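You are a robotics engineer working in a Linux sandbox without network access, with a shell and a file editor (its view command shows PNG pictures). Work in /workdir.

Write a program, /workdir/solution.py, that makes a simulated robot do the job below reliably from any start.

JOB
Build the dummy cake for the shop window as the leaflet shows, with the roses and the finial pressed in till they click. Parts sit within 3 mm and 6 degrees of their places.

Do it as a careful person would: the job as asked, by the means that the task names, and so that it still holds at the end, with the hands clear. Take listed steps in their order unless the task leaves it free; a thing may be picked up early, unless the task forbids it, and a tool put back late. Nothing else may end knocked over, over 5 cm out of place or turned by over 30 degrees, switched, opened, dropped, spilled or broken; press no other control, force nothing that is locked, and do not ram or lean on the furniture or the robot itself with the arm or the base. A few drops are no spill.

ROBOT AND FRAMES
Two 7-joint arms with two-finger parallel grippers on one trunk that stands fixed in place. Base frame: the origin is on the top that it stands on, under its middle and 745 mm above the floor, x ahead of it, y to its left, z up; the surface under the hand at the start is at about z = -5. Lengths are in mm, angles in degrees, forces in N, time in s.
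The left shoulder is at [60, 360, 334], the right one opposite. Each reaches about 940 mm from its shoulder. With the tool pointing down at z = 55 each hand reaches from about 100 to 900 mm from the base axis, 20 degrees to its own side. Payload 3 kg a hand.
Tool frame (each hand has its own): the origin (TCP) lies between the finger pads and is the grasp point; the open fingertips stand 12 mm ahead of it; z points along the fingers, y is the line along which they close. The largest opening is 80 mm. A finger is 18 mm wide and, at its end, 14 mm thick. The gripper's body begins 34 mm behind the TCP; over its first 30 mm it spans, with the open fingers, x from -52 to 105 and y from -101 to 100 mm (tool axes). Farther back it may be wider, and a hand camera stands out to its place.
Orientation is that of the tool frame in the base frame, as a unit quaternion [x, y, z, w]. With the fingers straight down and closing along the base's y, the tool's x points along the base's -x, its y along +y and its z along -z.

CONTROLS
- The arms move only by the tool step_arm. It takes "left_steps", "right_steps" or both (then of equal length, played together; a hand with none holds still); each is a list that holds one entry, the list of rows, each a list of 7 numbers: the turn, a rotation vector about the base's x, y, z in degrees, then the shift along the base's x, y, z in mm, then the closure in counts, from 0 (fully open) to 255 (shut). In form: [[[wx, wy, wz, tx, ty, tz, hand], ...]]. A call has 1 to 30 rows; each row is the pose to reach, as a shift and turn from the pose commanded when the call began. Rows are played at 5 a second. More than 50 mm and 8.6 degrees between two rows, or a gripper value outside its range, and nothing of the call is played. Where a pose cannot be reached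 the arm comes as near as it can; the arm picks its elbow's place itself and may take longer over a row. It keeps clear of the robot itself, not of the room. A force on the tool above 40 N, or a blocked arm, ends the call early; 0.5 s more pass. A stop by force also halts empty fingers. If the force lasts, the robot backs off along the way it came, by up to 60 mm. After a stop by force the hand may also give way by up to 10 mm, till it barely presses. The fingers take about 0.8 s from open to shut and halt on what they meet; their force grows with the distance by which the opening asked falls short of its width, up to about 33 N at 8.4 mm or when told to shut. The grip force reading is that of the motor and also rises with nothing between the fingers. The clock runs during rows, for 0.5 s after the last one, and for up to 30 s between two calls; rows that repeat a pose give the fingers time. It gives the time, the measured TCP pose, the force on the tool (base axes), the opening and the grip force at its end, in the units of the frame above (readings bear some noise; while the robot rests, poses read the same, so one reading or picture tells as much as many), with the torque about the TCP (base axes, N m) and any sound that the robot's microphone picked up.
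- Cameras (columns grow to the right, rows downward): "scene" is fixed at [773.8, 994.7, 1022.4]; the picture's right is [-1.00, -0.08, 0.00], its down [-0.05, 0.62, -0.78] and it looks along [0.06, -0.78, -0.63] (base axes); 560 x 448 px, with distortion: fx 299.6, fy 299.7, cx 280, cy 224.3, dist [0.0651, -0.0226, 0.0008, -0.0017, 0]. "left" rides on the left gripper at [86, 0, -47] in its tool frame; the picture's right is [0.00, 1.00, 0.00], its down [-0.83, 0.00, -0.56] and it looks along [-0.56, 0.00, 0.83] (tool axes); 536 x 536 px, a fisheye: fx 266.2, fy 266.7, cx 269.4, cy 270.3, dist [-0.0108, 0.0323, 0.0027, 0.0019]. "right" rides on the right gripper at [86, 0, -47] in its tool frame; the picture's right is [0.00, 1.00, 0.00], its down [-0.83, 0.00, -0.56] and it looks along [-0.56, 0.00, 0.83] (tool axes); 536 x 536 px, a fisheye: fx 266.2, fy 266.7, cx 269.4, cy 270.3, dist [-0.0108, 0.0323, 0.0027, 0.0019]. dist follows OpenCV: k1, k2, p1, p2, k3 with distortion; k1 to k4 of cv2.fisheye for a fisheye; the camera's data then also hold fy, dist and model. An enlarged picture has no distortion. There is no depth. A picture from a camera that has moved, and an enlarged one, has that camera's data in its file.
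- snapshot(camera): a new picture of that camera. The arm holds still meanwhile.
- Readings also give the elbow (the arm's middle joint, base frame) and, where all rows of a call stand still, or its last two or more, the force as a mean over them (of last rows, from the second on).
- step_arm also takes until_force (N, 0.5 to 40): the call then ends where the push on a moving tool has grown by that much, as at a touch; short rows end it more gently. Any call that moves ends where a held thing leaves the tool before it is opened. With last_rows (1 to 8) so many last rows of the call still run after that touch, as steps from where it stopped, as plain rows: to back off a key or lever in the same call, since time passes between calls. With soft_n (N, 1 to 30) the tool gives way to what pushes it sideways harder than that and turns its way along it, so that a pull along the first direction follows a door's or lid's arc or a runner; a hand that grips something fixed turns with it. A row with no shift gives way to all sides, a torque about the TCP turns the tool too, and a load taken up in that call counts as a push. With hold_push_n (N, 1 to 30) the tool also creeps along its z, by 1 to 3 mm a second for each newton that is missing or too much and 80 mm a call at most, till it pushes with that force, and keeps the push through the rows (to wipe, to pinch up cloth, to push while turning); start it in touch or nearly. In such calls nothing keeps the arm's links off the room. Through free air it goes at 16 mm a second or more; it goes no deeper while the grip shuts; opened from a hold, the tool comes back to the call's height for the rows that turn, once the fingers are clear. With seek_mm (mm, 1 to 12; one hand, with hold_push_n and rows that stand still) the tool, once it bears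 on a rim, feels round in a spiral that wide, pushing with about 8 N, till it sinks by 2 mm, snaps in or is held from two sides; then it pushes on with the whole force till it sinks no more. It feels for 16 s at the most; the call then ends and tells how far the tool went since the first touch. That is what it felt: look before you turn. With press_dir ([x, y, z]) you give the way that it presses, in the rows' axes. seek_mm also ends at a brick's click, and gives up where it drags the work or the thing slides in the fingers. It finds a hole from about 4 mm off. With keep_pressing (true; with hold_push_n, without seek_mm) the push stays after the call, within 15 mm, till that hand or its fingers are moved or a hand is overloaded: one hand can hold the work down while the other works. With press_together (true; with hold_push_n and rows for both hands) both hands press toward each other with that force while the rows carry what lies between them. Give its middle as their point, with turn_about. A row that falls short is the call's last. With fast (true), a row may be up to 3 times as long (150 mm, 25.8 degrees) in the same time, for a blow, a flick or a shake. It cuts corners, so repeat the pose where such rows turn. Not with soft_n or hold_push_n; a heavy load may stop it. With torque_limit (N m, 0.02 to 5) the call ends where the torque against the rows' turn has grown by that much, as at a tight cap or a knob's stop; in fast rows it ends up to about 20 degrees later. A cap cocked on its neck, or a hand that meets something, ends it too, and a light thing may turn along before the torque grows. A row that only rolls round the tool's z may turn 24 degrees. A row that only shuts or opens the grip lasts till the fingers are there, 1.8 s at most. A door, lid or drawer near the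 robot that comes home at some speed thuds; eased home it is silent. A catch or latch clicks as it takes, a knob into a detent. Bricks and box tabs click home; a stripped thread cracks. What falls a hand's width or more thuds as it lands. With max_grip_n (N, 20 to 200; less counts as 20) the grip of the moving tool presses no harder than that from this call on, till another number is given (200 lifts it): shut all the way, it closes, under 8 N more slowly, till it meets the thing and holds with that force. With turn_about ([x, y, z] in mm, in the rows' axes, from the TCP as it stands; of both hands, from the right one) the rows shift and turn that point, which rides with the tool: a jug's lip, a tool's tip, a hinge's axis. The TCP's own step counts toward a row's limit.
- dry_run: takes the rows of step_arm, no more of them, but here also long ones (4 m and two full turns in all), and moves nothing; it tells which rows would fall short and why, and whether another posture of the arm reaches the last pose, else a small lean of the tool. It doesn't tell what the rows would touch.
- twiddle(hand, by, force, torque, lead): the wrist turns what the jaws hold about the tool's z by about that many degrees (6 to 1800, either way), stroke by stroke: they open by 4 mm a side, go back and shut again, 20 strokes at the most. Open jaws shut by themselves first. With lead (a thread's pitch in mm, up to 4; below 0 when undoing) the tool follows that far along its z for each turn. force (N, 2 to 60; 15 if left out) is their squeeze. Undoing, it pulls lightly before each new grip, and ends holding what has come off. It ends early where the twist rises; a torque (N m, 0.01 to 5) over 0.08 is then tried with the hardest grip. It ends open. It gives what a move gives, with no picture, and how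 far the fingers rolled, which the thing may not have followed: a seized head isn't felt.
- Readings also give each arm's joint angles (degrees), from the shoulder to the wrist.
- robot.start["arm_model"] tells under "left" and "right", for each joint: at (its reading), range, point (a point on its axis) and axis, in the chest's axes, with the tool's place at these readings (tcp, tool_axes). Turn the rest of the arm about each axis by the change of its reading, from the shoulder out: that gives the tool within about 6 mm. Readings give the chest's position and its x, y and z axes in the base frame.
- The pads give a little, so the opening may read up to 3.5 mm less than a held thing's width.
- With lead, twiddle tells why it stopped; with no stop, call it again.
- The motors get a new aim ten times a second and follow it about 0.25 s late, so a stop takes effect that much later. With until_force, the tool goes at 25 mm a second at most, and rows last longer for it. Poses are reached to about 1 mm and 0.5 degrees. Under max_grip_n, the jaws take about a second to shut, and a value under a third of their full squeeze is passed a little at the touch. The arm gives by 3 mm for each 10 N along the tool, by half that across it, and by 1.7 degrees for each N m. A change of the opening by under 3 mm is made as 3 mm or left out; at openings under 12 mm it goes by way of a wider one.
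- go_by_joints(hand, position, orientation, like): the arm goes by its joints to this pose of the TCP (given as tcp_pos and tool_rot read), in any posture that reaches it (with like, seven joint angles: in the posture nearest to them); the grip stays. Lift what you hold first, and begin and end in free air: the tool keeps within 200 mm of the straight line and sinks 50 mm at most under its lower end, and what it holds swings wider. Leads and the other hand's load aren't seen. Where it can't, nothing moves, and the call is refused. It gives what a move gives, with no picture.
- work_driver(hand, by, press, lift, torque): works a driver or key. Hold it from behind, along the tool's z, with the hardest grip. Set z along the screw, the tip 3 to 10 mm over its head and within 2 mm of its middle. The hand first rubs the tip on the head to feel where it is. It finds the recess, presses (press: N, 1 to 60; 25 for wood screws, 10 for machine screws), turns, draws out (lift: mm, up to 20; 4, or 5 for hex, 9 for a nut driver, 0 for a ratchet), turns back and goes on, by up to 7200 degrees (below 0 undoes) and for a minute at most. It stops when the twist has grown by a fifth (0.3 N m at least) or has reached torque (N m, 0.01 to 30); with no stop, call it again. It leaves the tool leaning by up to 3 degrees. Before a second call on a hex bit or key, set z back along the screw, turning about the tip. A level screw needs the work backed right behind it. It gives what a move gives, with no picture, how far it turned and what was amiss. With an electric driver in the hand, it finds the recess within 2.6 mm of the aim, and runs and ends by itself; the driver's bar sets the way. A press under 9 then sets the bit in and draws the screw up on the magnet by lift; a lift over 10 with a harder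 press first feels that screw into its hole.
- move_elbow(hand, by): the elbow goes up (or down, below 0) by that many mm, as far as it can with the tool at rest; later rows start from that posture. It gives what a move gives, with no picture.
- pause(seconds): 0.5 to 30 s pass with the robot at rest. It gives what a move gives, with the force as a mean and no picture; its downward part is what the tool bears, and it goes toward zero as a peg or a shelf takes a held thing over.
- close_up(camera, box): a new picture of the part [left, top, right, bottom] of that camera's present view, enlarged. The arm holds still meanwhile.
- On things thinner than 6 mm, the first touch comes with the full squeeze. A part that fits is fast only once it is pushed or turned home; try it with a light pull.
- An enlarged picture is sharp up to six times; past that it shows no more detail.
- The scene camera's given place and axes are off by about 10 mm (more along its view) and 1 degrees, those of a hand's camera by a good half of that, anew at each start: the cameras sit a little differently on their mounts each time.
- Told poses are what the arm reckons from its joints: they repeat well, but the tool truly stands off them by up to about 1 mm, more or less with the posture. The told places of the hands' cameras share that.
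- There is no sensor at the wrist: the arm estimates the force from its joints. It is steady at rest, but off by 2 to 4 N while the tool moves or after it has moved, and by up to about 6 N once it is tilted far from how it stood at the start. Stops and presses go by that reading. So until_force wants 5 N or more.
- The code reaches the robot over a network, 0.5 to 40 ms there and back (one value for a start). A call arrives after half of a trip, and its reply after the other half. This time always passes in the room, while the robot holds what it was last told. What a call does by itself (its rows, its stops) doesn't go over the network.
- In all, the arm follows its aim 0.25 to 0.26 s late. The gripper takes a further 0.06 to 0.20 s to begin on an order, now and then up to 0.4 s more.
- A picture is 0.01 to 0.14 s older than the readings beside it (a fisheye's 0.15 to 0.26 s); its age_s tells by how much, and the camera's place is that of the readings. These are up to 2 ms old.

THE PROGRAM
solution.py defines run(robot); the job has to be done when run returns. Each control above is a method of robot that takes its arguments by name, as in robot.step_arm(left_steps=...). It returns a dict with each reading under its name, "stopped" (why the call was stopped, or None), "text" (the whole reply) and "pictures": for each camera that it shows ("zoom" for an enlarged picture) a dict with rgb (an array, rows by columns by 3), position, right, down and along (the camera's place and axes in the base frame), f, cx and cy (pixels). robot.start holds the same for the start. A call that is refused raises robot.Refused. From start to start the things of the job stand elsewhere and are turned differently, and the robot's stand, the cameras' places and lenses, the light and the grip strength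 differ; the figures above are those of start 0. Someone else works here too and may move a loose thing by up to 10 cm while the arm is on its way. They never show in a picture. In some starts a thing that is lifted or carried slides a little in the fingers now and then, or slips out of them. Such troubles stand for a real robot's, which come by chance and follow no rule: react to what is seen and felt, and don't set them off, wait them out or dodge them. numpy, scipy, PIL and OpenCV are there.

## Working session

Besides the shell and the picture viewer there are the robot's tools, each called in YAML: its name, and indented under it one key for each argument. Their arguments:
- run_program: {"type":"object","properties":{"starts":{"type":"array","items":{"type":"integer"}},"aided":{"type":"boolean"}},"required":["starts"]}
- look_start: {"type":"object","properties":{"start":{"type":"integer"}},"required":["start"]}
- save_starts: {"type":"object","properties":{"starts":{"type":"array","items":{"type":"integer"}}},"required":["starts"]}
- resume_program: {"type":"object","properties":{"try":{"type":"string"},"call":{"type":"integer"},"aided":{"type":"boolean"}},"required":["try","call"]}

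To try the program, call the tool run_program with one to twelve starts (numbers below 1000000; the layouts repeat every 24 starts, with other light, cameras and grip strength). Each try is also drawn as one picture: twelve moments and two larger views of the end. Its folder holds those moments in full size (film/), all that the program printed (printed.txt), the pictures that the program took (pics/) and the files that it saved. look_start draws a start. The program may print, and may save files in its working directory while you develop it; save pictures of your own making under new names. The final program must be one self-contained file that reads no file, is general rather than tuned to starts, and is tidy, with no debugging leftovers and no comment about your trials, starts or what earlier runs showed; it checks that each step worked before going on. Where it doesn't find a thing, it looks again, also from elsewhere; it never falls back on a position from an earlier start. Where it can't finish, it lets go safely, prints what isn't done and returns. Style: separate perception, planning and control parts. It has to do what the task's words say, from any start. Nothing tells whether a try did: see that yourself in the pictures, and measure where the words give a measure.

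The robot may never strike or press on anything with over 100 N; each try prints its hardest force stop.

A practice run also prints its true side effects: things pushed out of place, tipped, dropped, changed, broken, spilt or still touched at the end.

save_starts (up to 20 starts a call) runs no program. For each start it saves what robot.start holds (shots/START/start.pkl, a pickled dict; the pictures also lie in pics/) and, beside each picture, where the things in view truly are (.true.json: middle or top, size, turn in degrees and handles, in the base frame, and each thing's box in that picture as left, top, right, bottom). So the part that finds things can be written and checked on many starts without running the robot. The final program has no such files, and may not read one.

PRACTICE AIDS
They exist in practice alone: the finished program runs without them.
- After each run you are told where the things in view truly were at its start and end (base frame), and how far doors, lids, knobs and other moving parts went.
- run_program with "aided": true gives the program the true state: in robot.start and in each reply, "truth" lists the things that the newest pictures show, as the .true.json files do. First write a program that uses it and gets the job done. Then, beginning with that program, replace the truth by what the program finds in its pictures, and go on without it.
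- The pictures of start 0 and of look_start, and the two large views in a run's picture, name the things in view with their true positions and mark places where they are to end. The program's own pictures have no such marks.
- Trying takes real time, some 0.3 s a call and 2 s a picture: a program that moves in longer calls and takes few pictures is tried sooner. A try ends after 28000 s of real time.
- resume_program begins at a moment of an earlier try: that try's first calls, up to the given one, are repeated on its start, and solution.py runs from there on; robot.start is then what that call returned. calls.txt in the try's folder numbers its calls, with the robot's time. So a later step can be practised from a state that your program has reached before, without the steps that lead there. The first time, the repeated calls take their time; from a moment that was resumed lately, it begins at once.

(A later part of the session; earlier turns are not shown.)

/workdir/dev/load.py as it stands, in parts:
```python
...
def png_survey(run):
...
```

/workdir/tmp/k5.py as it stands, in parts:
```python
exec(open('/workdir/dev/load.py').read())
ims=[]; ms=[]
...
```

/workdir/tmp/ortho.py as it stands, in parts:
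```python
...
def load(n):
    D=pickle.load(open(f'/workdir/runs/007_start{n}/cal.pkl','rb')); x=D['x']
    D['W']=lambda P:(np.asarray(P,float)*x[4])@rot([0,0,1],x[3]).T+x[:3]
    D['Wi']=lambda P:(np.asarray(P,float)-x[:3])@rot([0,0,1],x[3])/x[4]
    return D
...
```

```bash
cd /workdir && cmp solution.py tmp/final_025.py && echo same && cat tmp/ends.py && cat tmp/end019.py && ls
```

```text
same
import cv2,glob,sys,numpy as np
ims=[]
for d in sorted(glob.glob(f'/workdir/runs/{sys.argv[1]}_*')):
    a=cv2.imread(sorted(glob.glob(d+'/film/*'))[-1])
    c=cv2.resize(a[170:280,370:455],None,fx=3.6,fy=3.6,interpolation=cv2.INTER_CUBIC)
    cv2.putText(c,d[-2:],(3,18),0,0.7,(255,255,0),2); ims.append(c)
while len(ims)%5: ims.append(0*ims[0])
cv2.imwrite('/workdir/tmp/a.png',np.vstack([np.hstack(ims[i:i+5]) for i in range(0,len(ims),5)]))
import numpy as np, cv2, glob, json
E={24:[(581,33,172),(581,33,268),(526,31,105),(606,84,105),(547,31,206),(596,63,206),(611,-12,105),(599,5,206),(586,-55,88),(500,75,88),(656,84,88),(505,-15,88),(576,125,88),(661,-6,88),(635,36,189),(551,79,189)],
25:[(518,-79,164),(519,-78,254),(487,-80,196),(466,-80,101),(545,-122,101),(534,-106,196),(542,-33,101),(533,-51,196),(521,-164,85),(590,-33,85),(593,-118,85),(515,7,85),(445,-124,85),(442,-38,85),(493,-124,180),(569,-78,180)],
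31:[(598,-99,167),(597,-99,263),(565,-99,201),(543,-98,100),(626,-146,100),(625,-50,100),(615,-128,201),(615,-70,201),(597,-8,83),(520,-143,83),(676,-142,83),(598,-188,83),(519,-53,83),(676,-52,83),(571,-52,184),(653,-99,184)],
37:[(512,-26,170),(511,-24,263),(459,-21,105),(525,-55,203),(535,-75,105),(531,1,203),(544,17,105),(480,-22,203),(433,-63,89),(521,61,89),(592,10,89),(441,25,89),(583,-78,89),(504,-114,89),(565,-31,187),(481,-69,187)],
38:[(569,-115,172),(568,-115,266),(590,-165,107),(582,-145,205),(515,-110,107),(601,-73,107),(537,-111,205),(588,-88,205),(639,-169,90),(649,-81,90),(558,-204,90),(497,-64,90),(487,-151,90),(578,-28,90),(537,-158,189),(622,-121,189)],
39:[(584,-66,175),(584,-67,271),(551,-66,209),(601,-95,209),(600,-37,209),(529,-66,108),(612,-113,108),(610,-16,108),(663,-109,91),(506,-112,91),(504,-21,91),(585,-155,91),(581,26,91),(661,-18,91),(555,-19,192),(638,-64,192)],
40:[(550,-30,172),(551,-29,265),(574,-77,107),(568,-2,205),(578,15,107),(496,-27,107),(566,-58,205),(518,-28,205),(623,-77,90),(471,-70,90),(545,-117,90),(627,11,90),(475,18,90),(553,58,90),(522,-74,189),(526,17,189)],
41:[(584,-82,169),(583,-81,262),(601,-54,202),(552,-81,202),(610,-129,104),(531,-80,104),(599,-110,202),(612,-36,104),(582,-169,88),(659,-127,88),(509,-36,88),(507,-124,88),(586,6,88),(661,-40,88),(637,-83,186),(557,-127,186)],
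42:[(560,-93,161),(560,-93,253),(576,-66,194),(588,-48,96),(528,-93,194),(584,-139,96),(575,-122,194),(506,-91,96),(556,-179,80),(562,-6,80),(486,-46,80),(482,-133,80),(633,-138,80),(636,-52,80),(535,-47,177),(612,-95,177)],
43:[(599,-174,177),(599,-175,274),(613,-206,211),(565,-171,211),(632,-128,109),(544,-168,109),(619,-147,211),(622,-225,109),(590,-265,92),(674,-227,92),(525,-120,92),(516,-211,92),(609,-82,92),(683,-136,92),(654,-180,194),(567,-219,194)]}
ims=[]
for s,P in E.items():
    P=np.array(P,float); c=P[8:14].mean(0); z=(P[:,0]-c[0])+1j*(P[:,1]-c[1]); sc=abs(z[8:14]).mean()/90
    yaw=np.angle(-((z[8:14]/abs(z[8:14]))**6).mean())/6; z*=np.exp(-1j*yaw); h=(P[:,2]-c[2])
    R=lambda r,a:sc*r*np.exp(1j*np.radians(a)); errs=[]
    for i in range(16):
        pat,hz=(([0],84.3) if i==0 else ([0],179.6) if i==1 else (R(54.8,[180,60,-60]),17) if i<8 and h[i]<60 else (R(33.15,[180,60,-60]),118.1) if i<8 else (R(90,np.arange(30,360,60)),0) if i<14 else (R(54.15,[0,120,-120]),101.2))
        errs.append(np.hypot(abs(z[i]-np.array(pat)).min(),h[i]-sc*hz))
    print(s,'scale %.3f'%sc,'mid %.1f top %.1f pillars %.1f pink %.1f yellow %.1f'%(errs[0],errs[1],max(errs[2:8]),max(errs[8:14]),max(errs[14:])))
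    best=None
    for f in sorted(glob.glob(f'/workdir/runs/019_start{s}/pics/*_zoom.json'))[-32:]:
        j=json.load(open(f)); a=cv2.imread(f[:-4]+'png')
        pts=np.array([[c[0]+w.real,c[1]+w.imag,P[14,2]+dz] for w in R(54.15,[0,120,-120])*np.exp(1j*yaw) for dz in(-5,15)])-j['position']
        q=pts@np.array([j['right'],j['down'],j['along']]).T; px=q[:,:2]/q[:,2:]*j['f']+[j['cx'],j['cy']]
        if (q[:,2]>0).all() and (px>0).all() and (px<a.shape[1::-1]).all() and q[:,2].max()<600 and np.ptp(px[:,0])>200: best=a
    if best is None: best=np.zeros((300,300,3),np.uint8)
    b=cv2.resize(best,(300,300),interpolation=cv2.INTER_AREA); cv2.putText(b,str(s),(3,18),0,0.7,(255,255,0),2); ims.append(b)
for s,(x,y) in (37,(400,135)),(41,(340,130)):
    a=cv2.imread(sorted(glob.glob(f'/workdir/runs/019_start{s}/film/*'))[-1]); b=cv2.resize(a[y:y+100,x:x+100],(300,300),interpolation=cv2.INTER_CUBIC); cv2.putText(b,f'{s} end',(3,18),0,0.7,(255,255,0),2); ims.append(b)
cv2.imwrite('/workdir/tmp/a.png',np.vstack([np.hstack(ims[i:i+4]) for i in range(0,12,4)]))
dev
mk.sh
mkfinal.sh
pics
runs
sb.sh
shots
solution.py
src
start0
tmp
tr.sh
tt.sh
```

```bash
cd /workdir && python3 tmp/ends.py 025; ls -la tmp/a.png; wc solution.py
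```

```text
-rw-r--r-- 1 agent agent 1592681 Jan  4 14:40 tmp/a.png
  2273  13436 113772 solution.py
```

View /workdir/tmp/a.png

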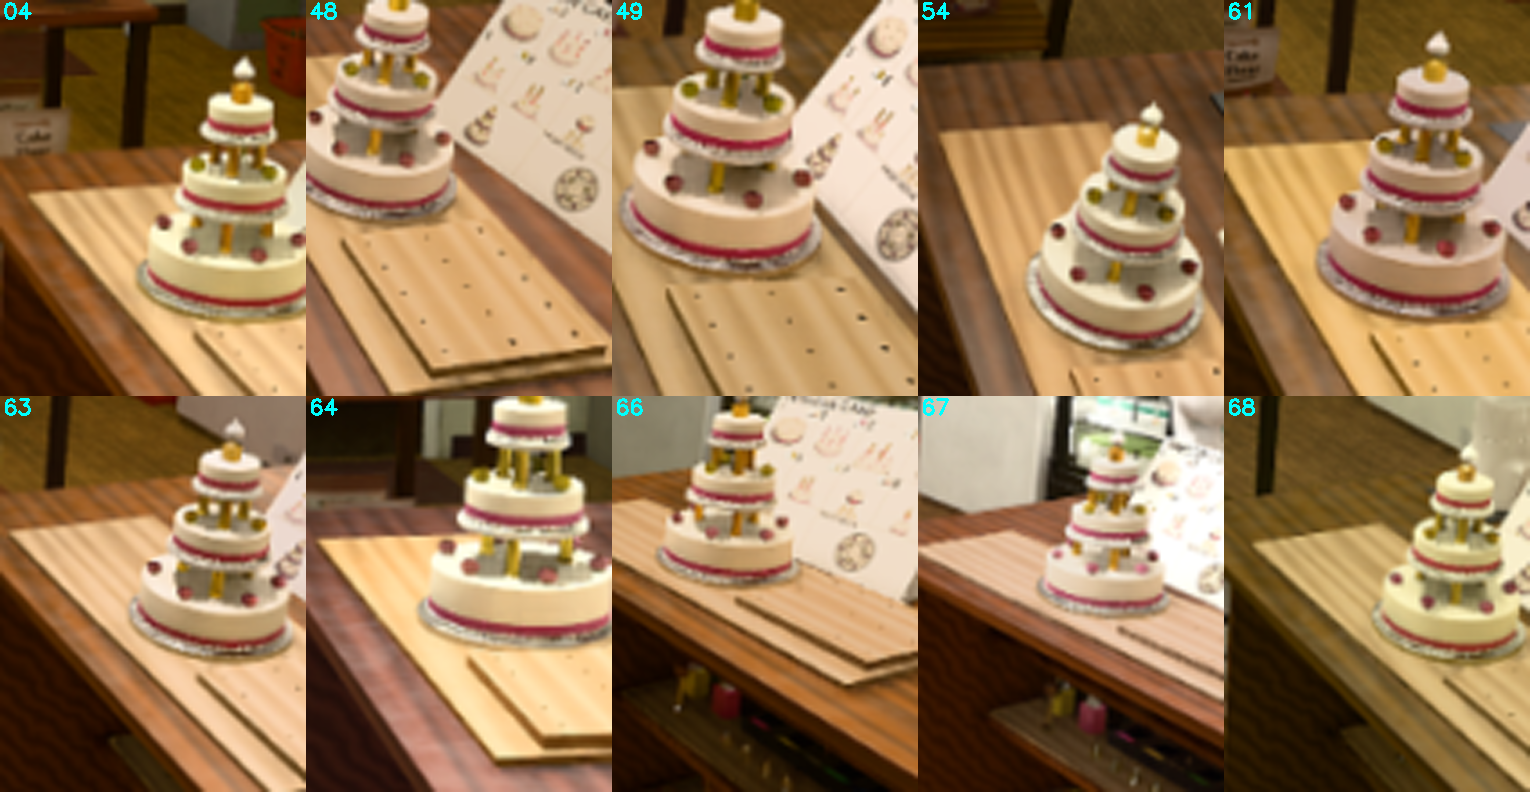

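```bash
cd /workdir; ls runs/025_start48; ls runs/025_start48/film; for d in runs/025_*; do echo == $d; cat $d/printed.txt | tail -8; done
```

```text
calls.txt
film
film.png
pics
printed.txt
solution.py
00_0s.png
01_42s.png
02_97s.png
03_181s.png
04_262s.png
05_327s.png
06_453s.png
07_560s.png
08_781s.png
09_1088s.png
10_1209s.png
11_1351s.png
== runs/025_start104
The cake is built.
== runs/025_start48
Trying again: what was taken for a pink rose may be something else.
Trying again: the top tier slipped out of the fingers.
Trying again: the finial slipped out of the fingers.
The cake is built.
== runs/025_start49
The cake is built.
== runs/025_start54
The cake is built.
== runs/025_start61
The cake is built.
== runs/025_start63
Trying again: what was taken for a pink rose may be something else.
The cake is built.
== runs/025_start64
Trying again: a pink rose is not where it was.
The cake is built.
== runs/025_start66
The cake is built.
== runs/025_start67
The cake is built.
== runs/025_start68
Trying again: the fingers met something over a yellow rose.
Trying again: the fingers missed a pillar.
Trying again: the finial does not go in.
The cake is built.
```

```bash
cd /workdir && head -5 runs/025_start48/calls.txt; tail -12 runs/025_start48/calls.txt; grep -c -i -E "snap|click" runs/025_start*/calls.txt; ls runs/025_start48/pics | tail -40; grep -n "def png_view" -A25 dev/load.py; grep -n "def png_survey" -A30 dev/load.py
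```

```text
1 0.0 s snapshot
2 0.1 s snapshot
3 1.8 s step_arm
4 5.5 s step_arm
5 6.8 s go_by_joints
697 1333.5 s step_arm
698 1334.2 s step_arm
699 1334.9 s step_arm
700 1335.6 s step_arm
701 1336.5 s step_arm
702 1336.5 s close_up
703 1337.9 s step_arm
704 1339.0 s step_arm
705 1341.0 s step_arm
706 1343.9 s step_arm
707 1348.5 s step_arm
708 1351.0 s step_arm
runs/025_start104/calls.txt:7
runs/025_start48/calls.txt:7
runs/025_start49/calls.txt:7
runs/025_start54/calls.txt:7
runs/025_start61/calls.txt:7
runs/025_start63/calls.txt:7
runs/025_start64/calls.txt:7
runs/025_start66/calls.txt:7
runs/025_start67/calls.txt:7
runs/025_start68/calls.txt:7
670_zoom.json
670_zoom.png
673_zoom.json
673_zoom.png
679_zoom.json
679_zoom.png
689_zoom.json
689_zoom.png
691_zoom.json
691_zoom.png
697_zoom.json
697_zoom.png
698_zoom.json
698_zoom.png
704_zoom.json
704_zoom.png
709_zoom.json
709_zoom.png
718_zoom.json
718_zoom.png
720_zoom.json
720_zoom.png
724_zoom.json
724_zoom.png
730_zoom.json
730_zoom.png
736_zoom.json
736_zoom.png
737_zoom.json
737_zoom.png
738_zoom.json
738_zoom.png
740_zoom.json
740_zoom.png
741_zoom.json
741_zoom.png
742_zoom.json
742_zoom.png
753_zoom.json
753_zoom.png
134:def png_views(run):
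135-    """views of a run without trace, from its pics folder (hand unknown for zooms -> caller sets camera)"""
136-    import json
137-    out=[]
138-    for f in sorted(glob.glob(f'/workdir/runs/{run}/pics/*.png'),key=lambda f:int(os.path.basename(f).split('_')[0])):
139-        if os.path.basename(f).startswith('000'): continue
140-        out.append((int(os.path.basename(f).split('_')[0]),f))
141-    return out
142-LENS=pose(np.column_stack([[0,1,0],unit(np.array([-.827,0,-.562])),unit(np.array([-.562,0,.827]))]),[86,0,-47])
143:def png_view(f,camera,width=80):
144-    import json
145-    j=json.load(open(f[:-3]+'json')); j['rgb']=np.ascontiguousarray(cv2.imread(f)[...,::-1])
146-    v=View(j,camera); v.tool=v.told@inverse(LENS)
147-    if 'zoom' in f: v.blinds=finger_hulls(v.tool,width)
148-    v.n=int(os.path.basename(f).split('_')[0]); return v
149-def png_survey(run):
150-    F=[f for n,f in png_views(run)]; cams={'left':Camera(),'right':Camera()}; out={}
151-    for h,k in ('right',3),('left',19):
152-        L=[png_view(f,cams[h]) for f in F[k:k+16]]
153-        out[h]=dict(wide=[L[0],L[6]],cal=[L[1],L[7]]+L[12:],tiles=L[2:6]+L[8:12])
154-    f=f'/workdir/runs/{run}/kit.pkl'
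155-    if not os.path.exists(f):
156-        kit=calibrate(out['right']['cal']+out['left']['cal'],sight_kit(png_view(F[2],cams['right'])))
157-        pickle.dump((kit.centre,kit.yaw,kit.scale,{h:(c.mount,c.white) for h,c in cams.items()}),open(f,'wb'))
158-    c,y,sc,m=pickle.load(open(f,'rb'))
159-    for h in cams: cams[h].mount,cams[h].white=m[h]
160-    return Kit(c,y,sc),out,cams
149:def png_survey(run):
150-    F=[f for n,f in png_views(run)]; cams={'left':Camera(),'right':Camera()}; out={}
151-    for h,k in ('right',3),('left',19):
152-        L=[png_view(f,cams[h]) for f in F[k:k+16]]
153-        out[h]=dict(wide=[L[0],L[6]],cal=[L[1],L[7]]+L[12:],tiles=L[2:6]+L[8:12])
154-    f=f'/workdir/runs/{run}/kit.pkl'
155-    if not os.path.exists(f):
156-        kit=calibrate(out['right']['cal']+out['left']['cal'],sight_kit(png_view(F[2],cams['right'])))
157-        pickle.dump((kit.centre,kit.yaw,kit.scale,{h:(c.mount,c.white) for h,c in cams.items()}),open(f,'wb'))
158-    c,y,sc,m=pickle.load(open(f,'rb'))
159-    for h in cams: cams[h].mount,cams[h].white=m[h]
160-    return Kit(c,y,sc),out,cams
```

```bash
cd /workdir && cat > tmp/ends2.py <<'E'
import cv2,glob,sys,numpy as np
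ims=[]
for d in sorted(glob.glob(f'/workdir/runs/{sys.argv[1]}_*')):
    a=cv2.imread(sorted(glob.glob(d+'/film/*'))[-1])
    c=cv2.resize(a[130:280,350:470],None,fx=2.6,fy=2.6,interpolation=cv2.INTER_CUBIC)
    cv2.putText(c,d.split('start')[-1],(3,18),0,0.7,(255,255,0),2); ims.append(c)
while len(ims)%5: ims.append(0*ims[0])
cv2.imwrite('/workdir/tmp/b.png',np.vstack([np.hstack(ims[i:i+5]) for i in range(0,len(ims),5)]))
E
python3 tmp/ends2.py 025
```

```text
(no output)
```

View /workdir/tmp/b.png

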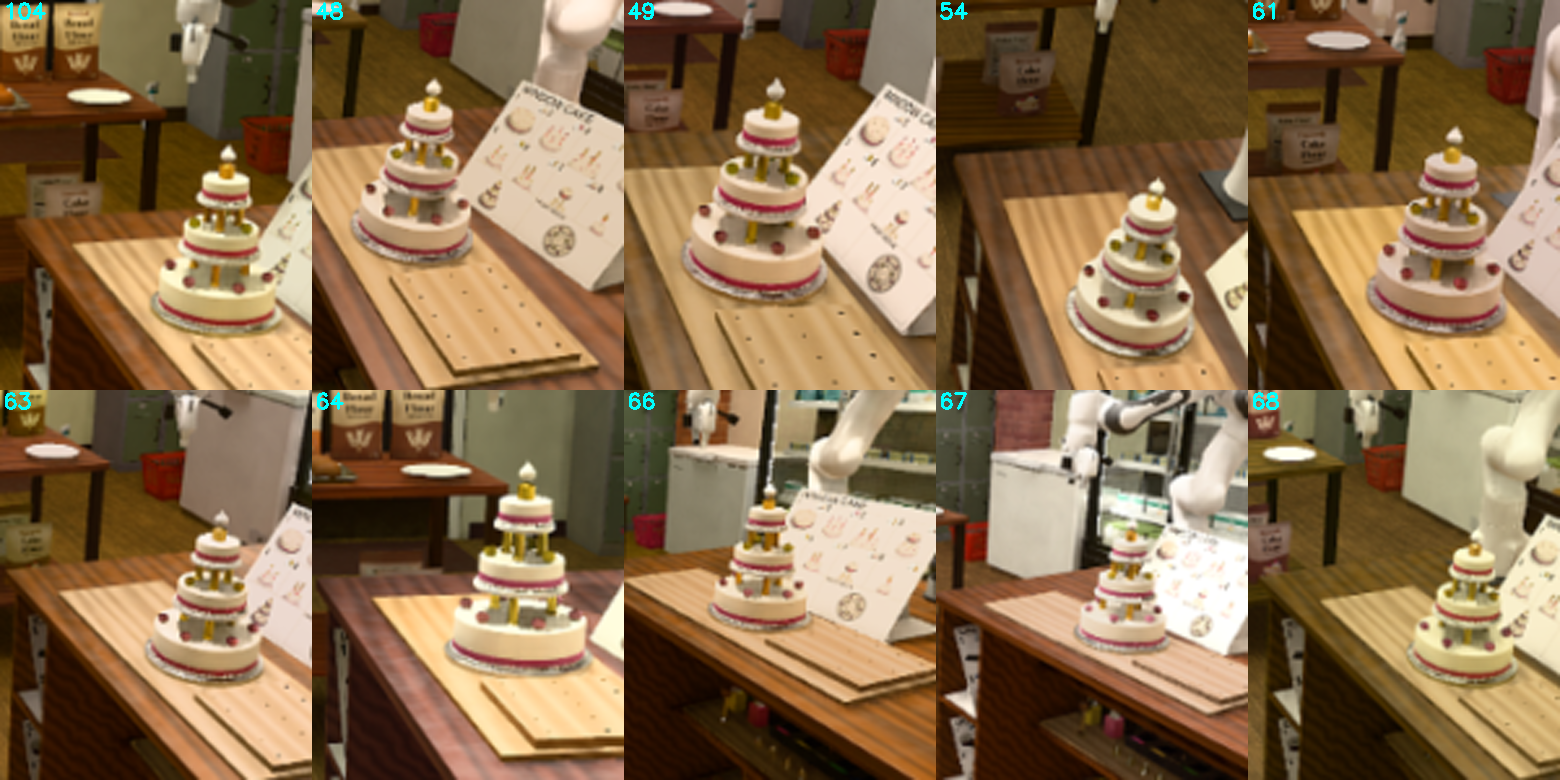

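```bash
cd /workdir && cat > tmp/yellow.py <<'E'
import sys; sys.path.insert(0,'/workdir/dev')
from load import *
import json
from multiprocessing import Pool
def one(d):
    run=os.path.basename(d)
    kit,out,cams=png_survey(run)
    c=np.array(kit.centre); sc=kit.scale
    best=None
    for f in sorted(glob.glob(d+'/pics/*_zoom.json'),key=lambda f:int(os.path.basename(f).split('_')[0]))[-45:]:
        j=json.load(open(f)); a=cv2.imread(f[:-4]+'png')
        pts=np.array([[c[0]+66*sc*np.cos(t),c[1]+66*sc*np.sin(t),c[2]+sc*dz] for t in np.arange(0,6.28,.5) for dz in(100,118)])-j['position']
        q=pts@np.array([j['right'],j['down'],j['along']]).T; px=q[:,:2]/q[:,2:]*j['f']+[j['cx'],j['cy']]
        if (q[:,2]>0).all() and (px>0).all() and (px<a.shape[1::-1]).all() and q[:,2].max()<600 and np.ptp(px[:,0])>200: best=(a,f)
    if best is None: best=(np.zeros((300,300,3),np.uint8),'none')
    b=cv2.resize(best[0],(310,310),interpolation=cv2.INTER_AREA); cv2.putText(b,run.split('start')[-1]+' '+os.path.basename(best[1])[:4],(3,18),0,0.7,(255,255,0),2)
    return b
ims=Pool(3).map(one,sorted(glob.glob(f'/workdir/runs/{sys.argv[1]}_*')))
while len(ims)%5: ims.append(0*ims[0])
cv2.imwrite('/workdir/tmp/a.png',np.vstack([np.hstack(ims[i:i+5]) for i in range(0,len(ims),5)]))
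E
time python3 tmp/yellow.py 025; cmp solution.py tmp/final_025.py && echo same
```

```text
same
real	0m5.621s
user	0m9.405s
sys	0m0.485s
```

View /workdir/tmp/a.png

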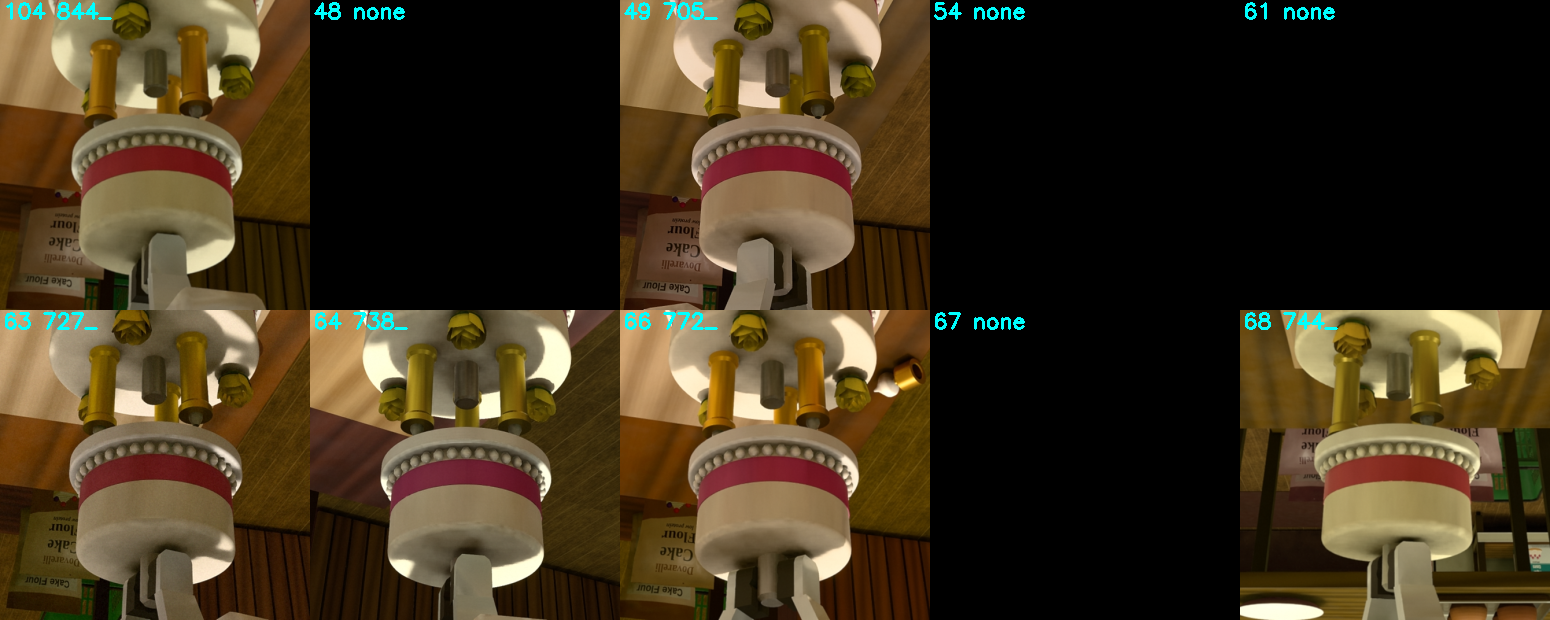

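```bash
cd /workdir && sed -e 's/66\*sc/50*sc/g' -e 's/\[-45:\]/[-70:]/' -e 's/>200/>150/' -e 's/in(100,118)/in(108,118)/' tmp/yellow.py > tmp/yellow2.py && python3 tmp/yellow2.py 025
```

```text
(no output)
```

View /workdir/tmp/a.png

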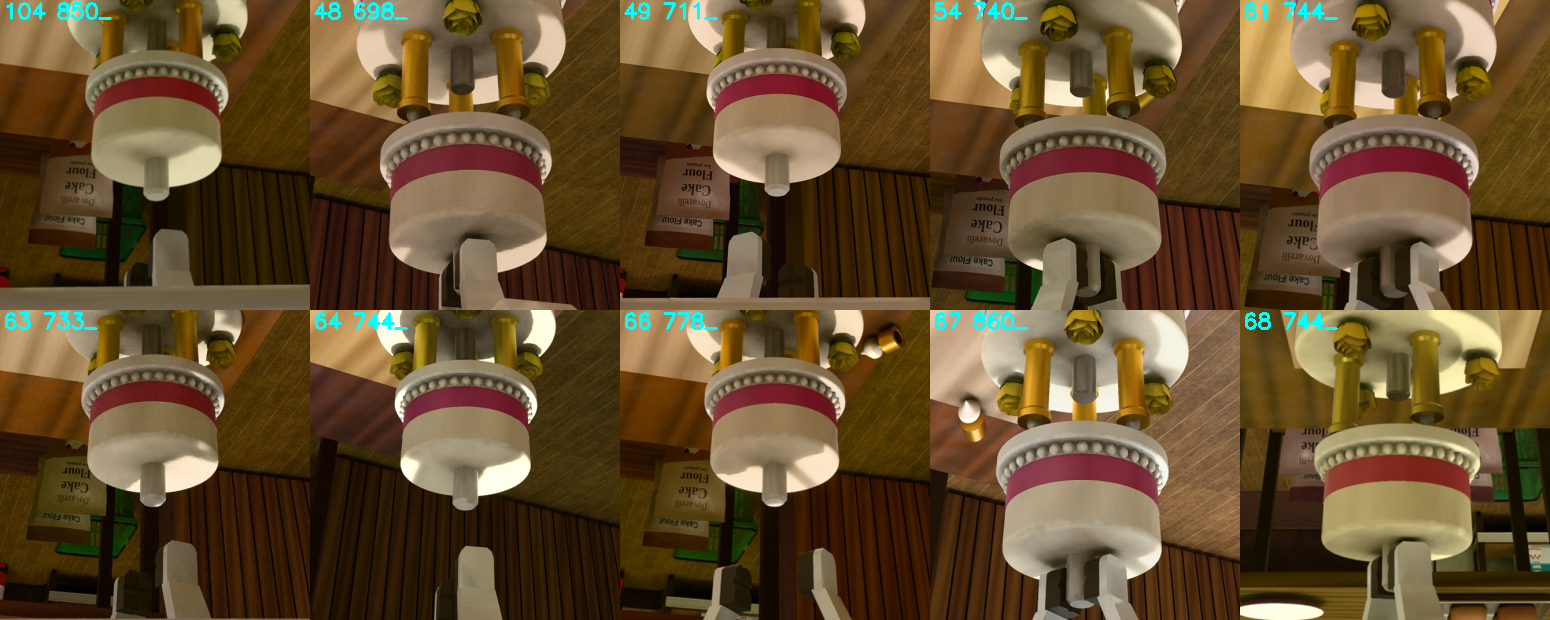

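```bash
cd /workdir && grep -n -i -E "truth|open\(|pickle|imwrite|debug|TODO|start [0-9]|run [0-9]|trial|note\(|keep\(|dump\(|print\(" solution.py; grep -n -E "^import|^from|^# ?[=-]{3,}|^class |^def run" -A1 solution.py | head -90; python3 -m pyflakes solution.py 2>&1 | head; sed -n 1,30p solution.py; tail -60 solution.py
```

```text
1201:            todo = np.nonzero(np.isinf(cost))[0]
1202:            if len(todo):
1203:                joints[todo], cost[todo] = self.converge(
1204:                    goals[todo], seeds[todo] + twist * np.array([-0.7, 0, 1, 0, 0, 0, 0]))
2105:                print(f"Trying again: {trouble}.")
2269:        print("The cake is built.")
2271:        print(f"The cake is not finished: {trouble}. Not put on yet: {builder.left_to_do() or 'nothing'}.")
6:from contextlib import suppress
7:from copy import copy
8:from dataclasses import dataclass, field, replace
9:from functools import cache
10:from itertools import product
11-
12:import cv2
13:import numpy as np
14:from scipy.optimize import least_squares
15:from scipy.spatial.transform import Rotation
16-
17:# ======================================================================================
18-# Geometry
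19:# ======================================================================================
20-
--
120:# ======================================================================================
121-# The kit. Its sizes share one scale factor, which is measured at each start.
122:# ======================================================================================
123-
--
128:class Shape:
129-    """A solid of revolution. Each row of the outline is a height over the foot, a radius,
--
222:class Part:
223-    """A shape at a place: the middle of its foot and the direction from there to its top."""
--
278:class Kit:
279-    """Where the fixed part of the kit stands and how large everything is."""
--
313:# ======================================================================================
314-# Perception: pictures and the cameras' mounts
315:# ======================================================================================
316-
--
323:class Camera:
324-    """What has been learnt about a hand's camera."""
--
329:class View:
330-    """A picture with the geometry of the camera that took it."""
--
531:# ======================================================================================
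532-# Perception: fitting the parts' shapes to pictures
533:# ======================================================================================
534-
--
634:class Matcher:
635-    """Compares guesses at a shape's place with the evidence in some pictures. A guess is a
--
790:class Leaflet:
791-    """The leaflet leans back on its stand between the robot and the cake."""
--
824:class Scene:
825-    """What is known of the table: the fixed things, the loose parts and the built ones."""
--
994:# ======================================================================================
995-# Perception: held parts and their places
996:# ======================================================================================
997-
--
1123:# ======================================================================================
1124-# Planning: the arms' kinematics
1125:# ======================================================================================
1126-
1127:class Chain:
1128-    """Forward and inverse kinematics of one arm, for many postures at once."""
--
1208:# ======================================================================================
1209-# Planning: free space, grips and routes
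1210:# ======================================================================================
1211-
--
1249:class Move:
1250-    """A pose for an arm's tool, with the posture and the opening that go with it."""
--
1263:class Place:
1264-    """Where a part belongs."""
--
1368:class Planner:
1369-    DETOUR, RISKY = 8.0, 16.0       # costs: of a regrip, and of a grip that is better avoided
--
1644:# ======================================================================================
1645-# Control: one arm
1646:# ======================================================================================
1647-
1648:class Setback(Exception):
1649-    """A step did not go as planned; the builder looks again and tries anew."""
--
1656:class Link:
1657-    """The robot and its latest readings."""
python3.13: No module named pyflakes
"""Builds the three-tier window cake in the order of its leaflet.

Lengths are in mm and angles in degrees. A pose is a 4 x 4 matrix. The sections are:
geometry, the kit's shapes, perception, planning and control.
"""
from contextlib import suppress
from copy import copy
from dataclasses import dataclass, field, replace
from functools import cache
from itertools import product

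import cv2
import numpy as np
from scipy.optimize import least_squares
from scipy.spatial.transform import Rotation

# ======================================================================================
# Geometry
# ======================================================================================

X, Y, Z = np.eye(3)


def norm(v):
    return np.sqrt(np.square(v).sum(-1))


def unit(v):
    v = np.asarray(v, float)
    return v / np.maximum(norm(v), 1e-9)[..., None]
        if not arm.is_shut:
            self.scene.built.remove(place.part)
            arm.held = place.part.carried(inverse(move.tool))
            raise Setback(f"the {place.part.shape.name} clung to a finger")

    def mend(self, place):
        """Looks again at a part that may not be home, and presses it down if it is there."""
        name, seen = place.part.shape.name, None
        for arm in self.arms:
            self.park(arm.other)
            self.watch(arm, place)
            seen = self.see_placed(arm, place) or seen
            if not place.clicks and self.is_home(seen, place):
                return
        if seen is None or angle_between(seen.axis, Z) > 15:
            self.scene.built.remove(place.part)
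            self.doubts.append(place.part.centre)
            raise Setback(f"the {name} has not stayed in its place")
        if not self.press_from_above(seen, 30 if place.clicks else 8):
            raise Setback(f"the {name} is not home")

    def press_from_above(self, part, force):
        """Presses a part down with the shut fingers. Tells whether it clicked."""
        self.tidy_up()
        move = needed(self.planner.pressing(self.arms, part), "there is no room to press")
        arm, clicks = move.arm, self.link.clicks
        arm.aim_fingers(0)
        self.go(move.raised(RETREAT), settle=0)
        arm.dive(shifted(move.tool, 10 * Z))
        if arm.feel(shifted(move.tool, -12 * Z), 6, within=16) > 2:
            arm.press(force)
        arm.back_out()
        return self.link.clicks > clicks

    def withdraw(self):
        """Lays down whatever is held and takes the open hands out of the way."""
        for _ in range(3):
            with suppress(*TROUBLES):
                self.empty_hands()
        for arm in self.arms * 2:
            if not arm.held:
                with suppress(*TROUBLES):
                    self.park(arm)
                    arm.open_wide()

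    def left_to_do(self):
        built = [part.shape.name for part in self.scene.built] if self.scene else []
        return ", ".join(f"{count - built.count(name)} {name}" for name, count in COUNTS.items()
                         if built.count(name) < count)


def run(robot):
    builder = Builder(robot)
    try:
        builder.build()
        print("The cake is built.")
    except TROUBLES as trouble:
        print(f"The cake is not finished: {trouble}. Not put on yet: {builder.left_to_do() or 'nothing'}.")
    finally:
        builder.withdraw()
```

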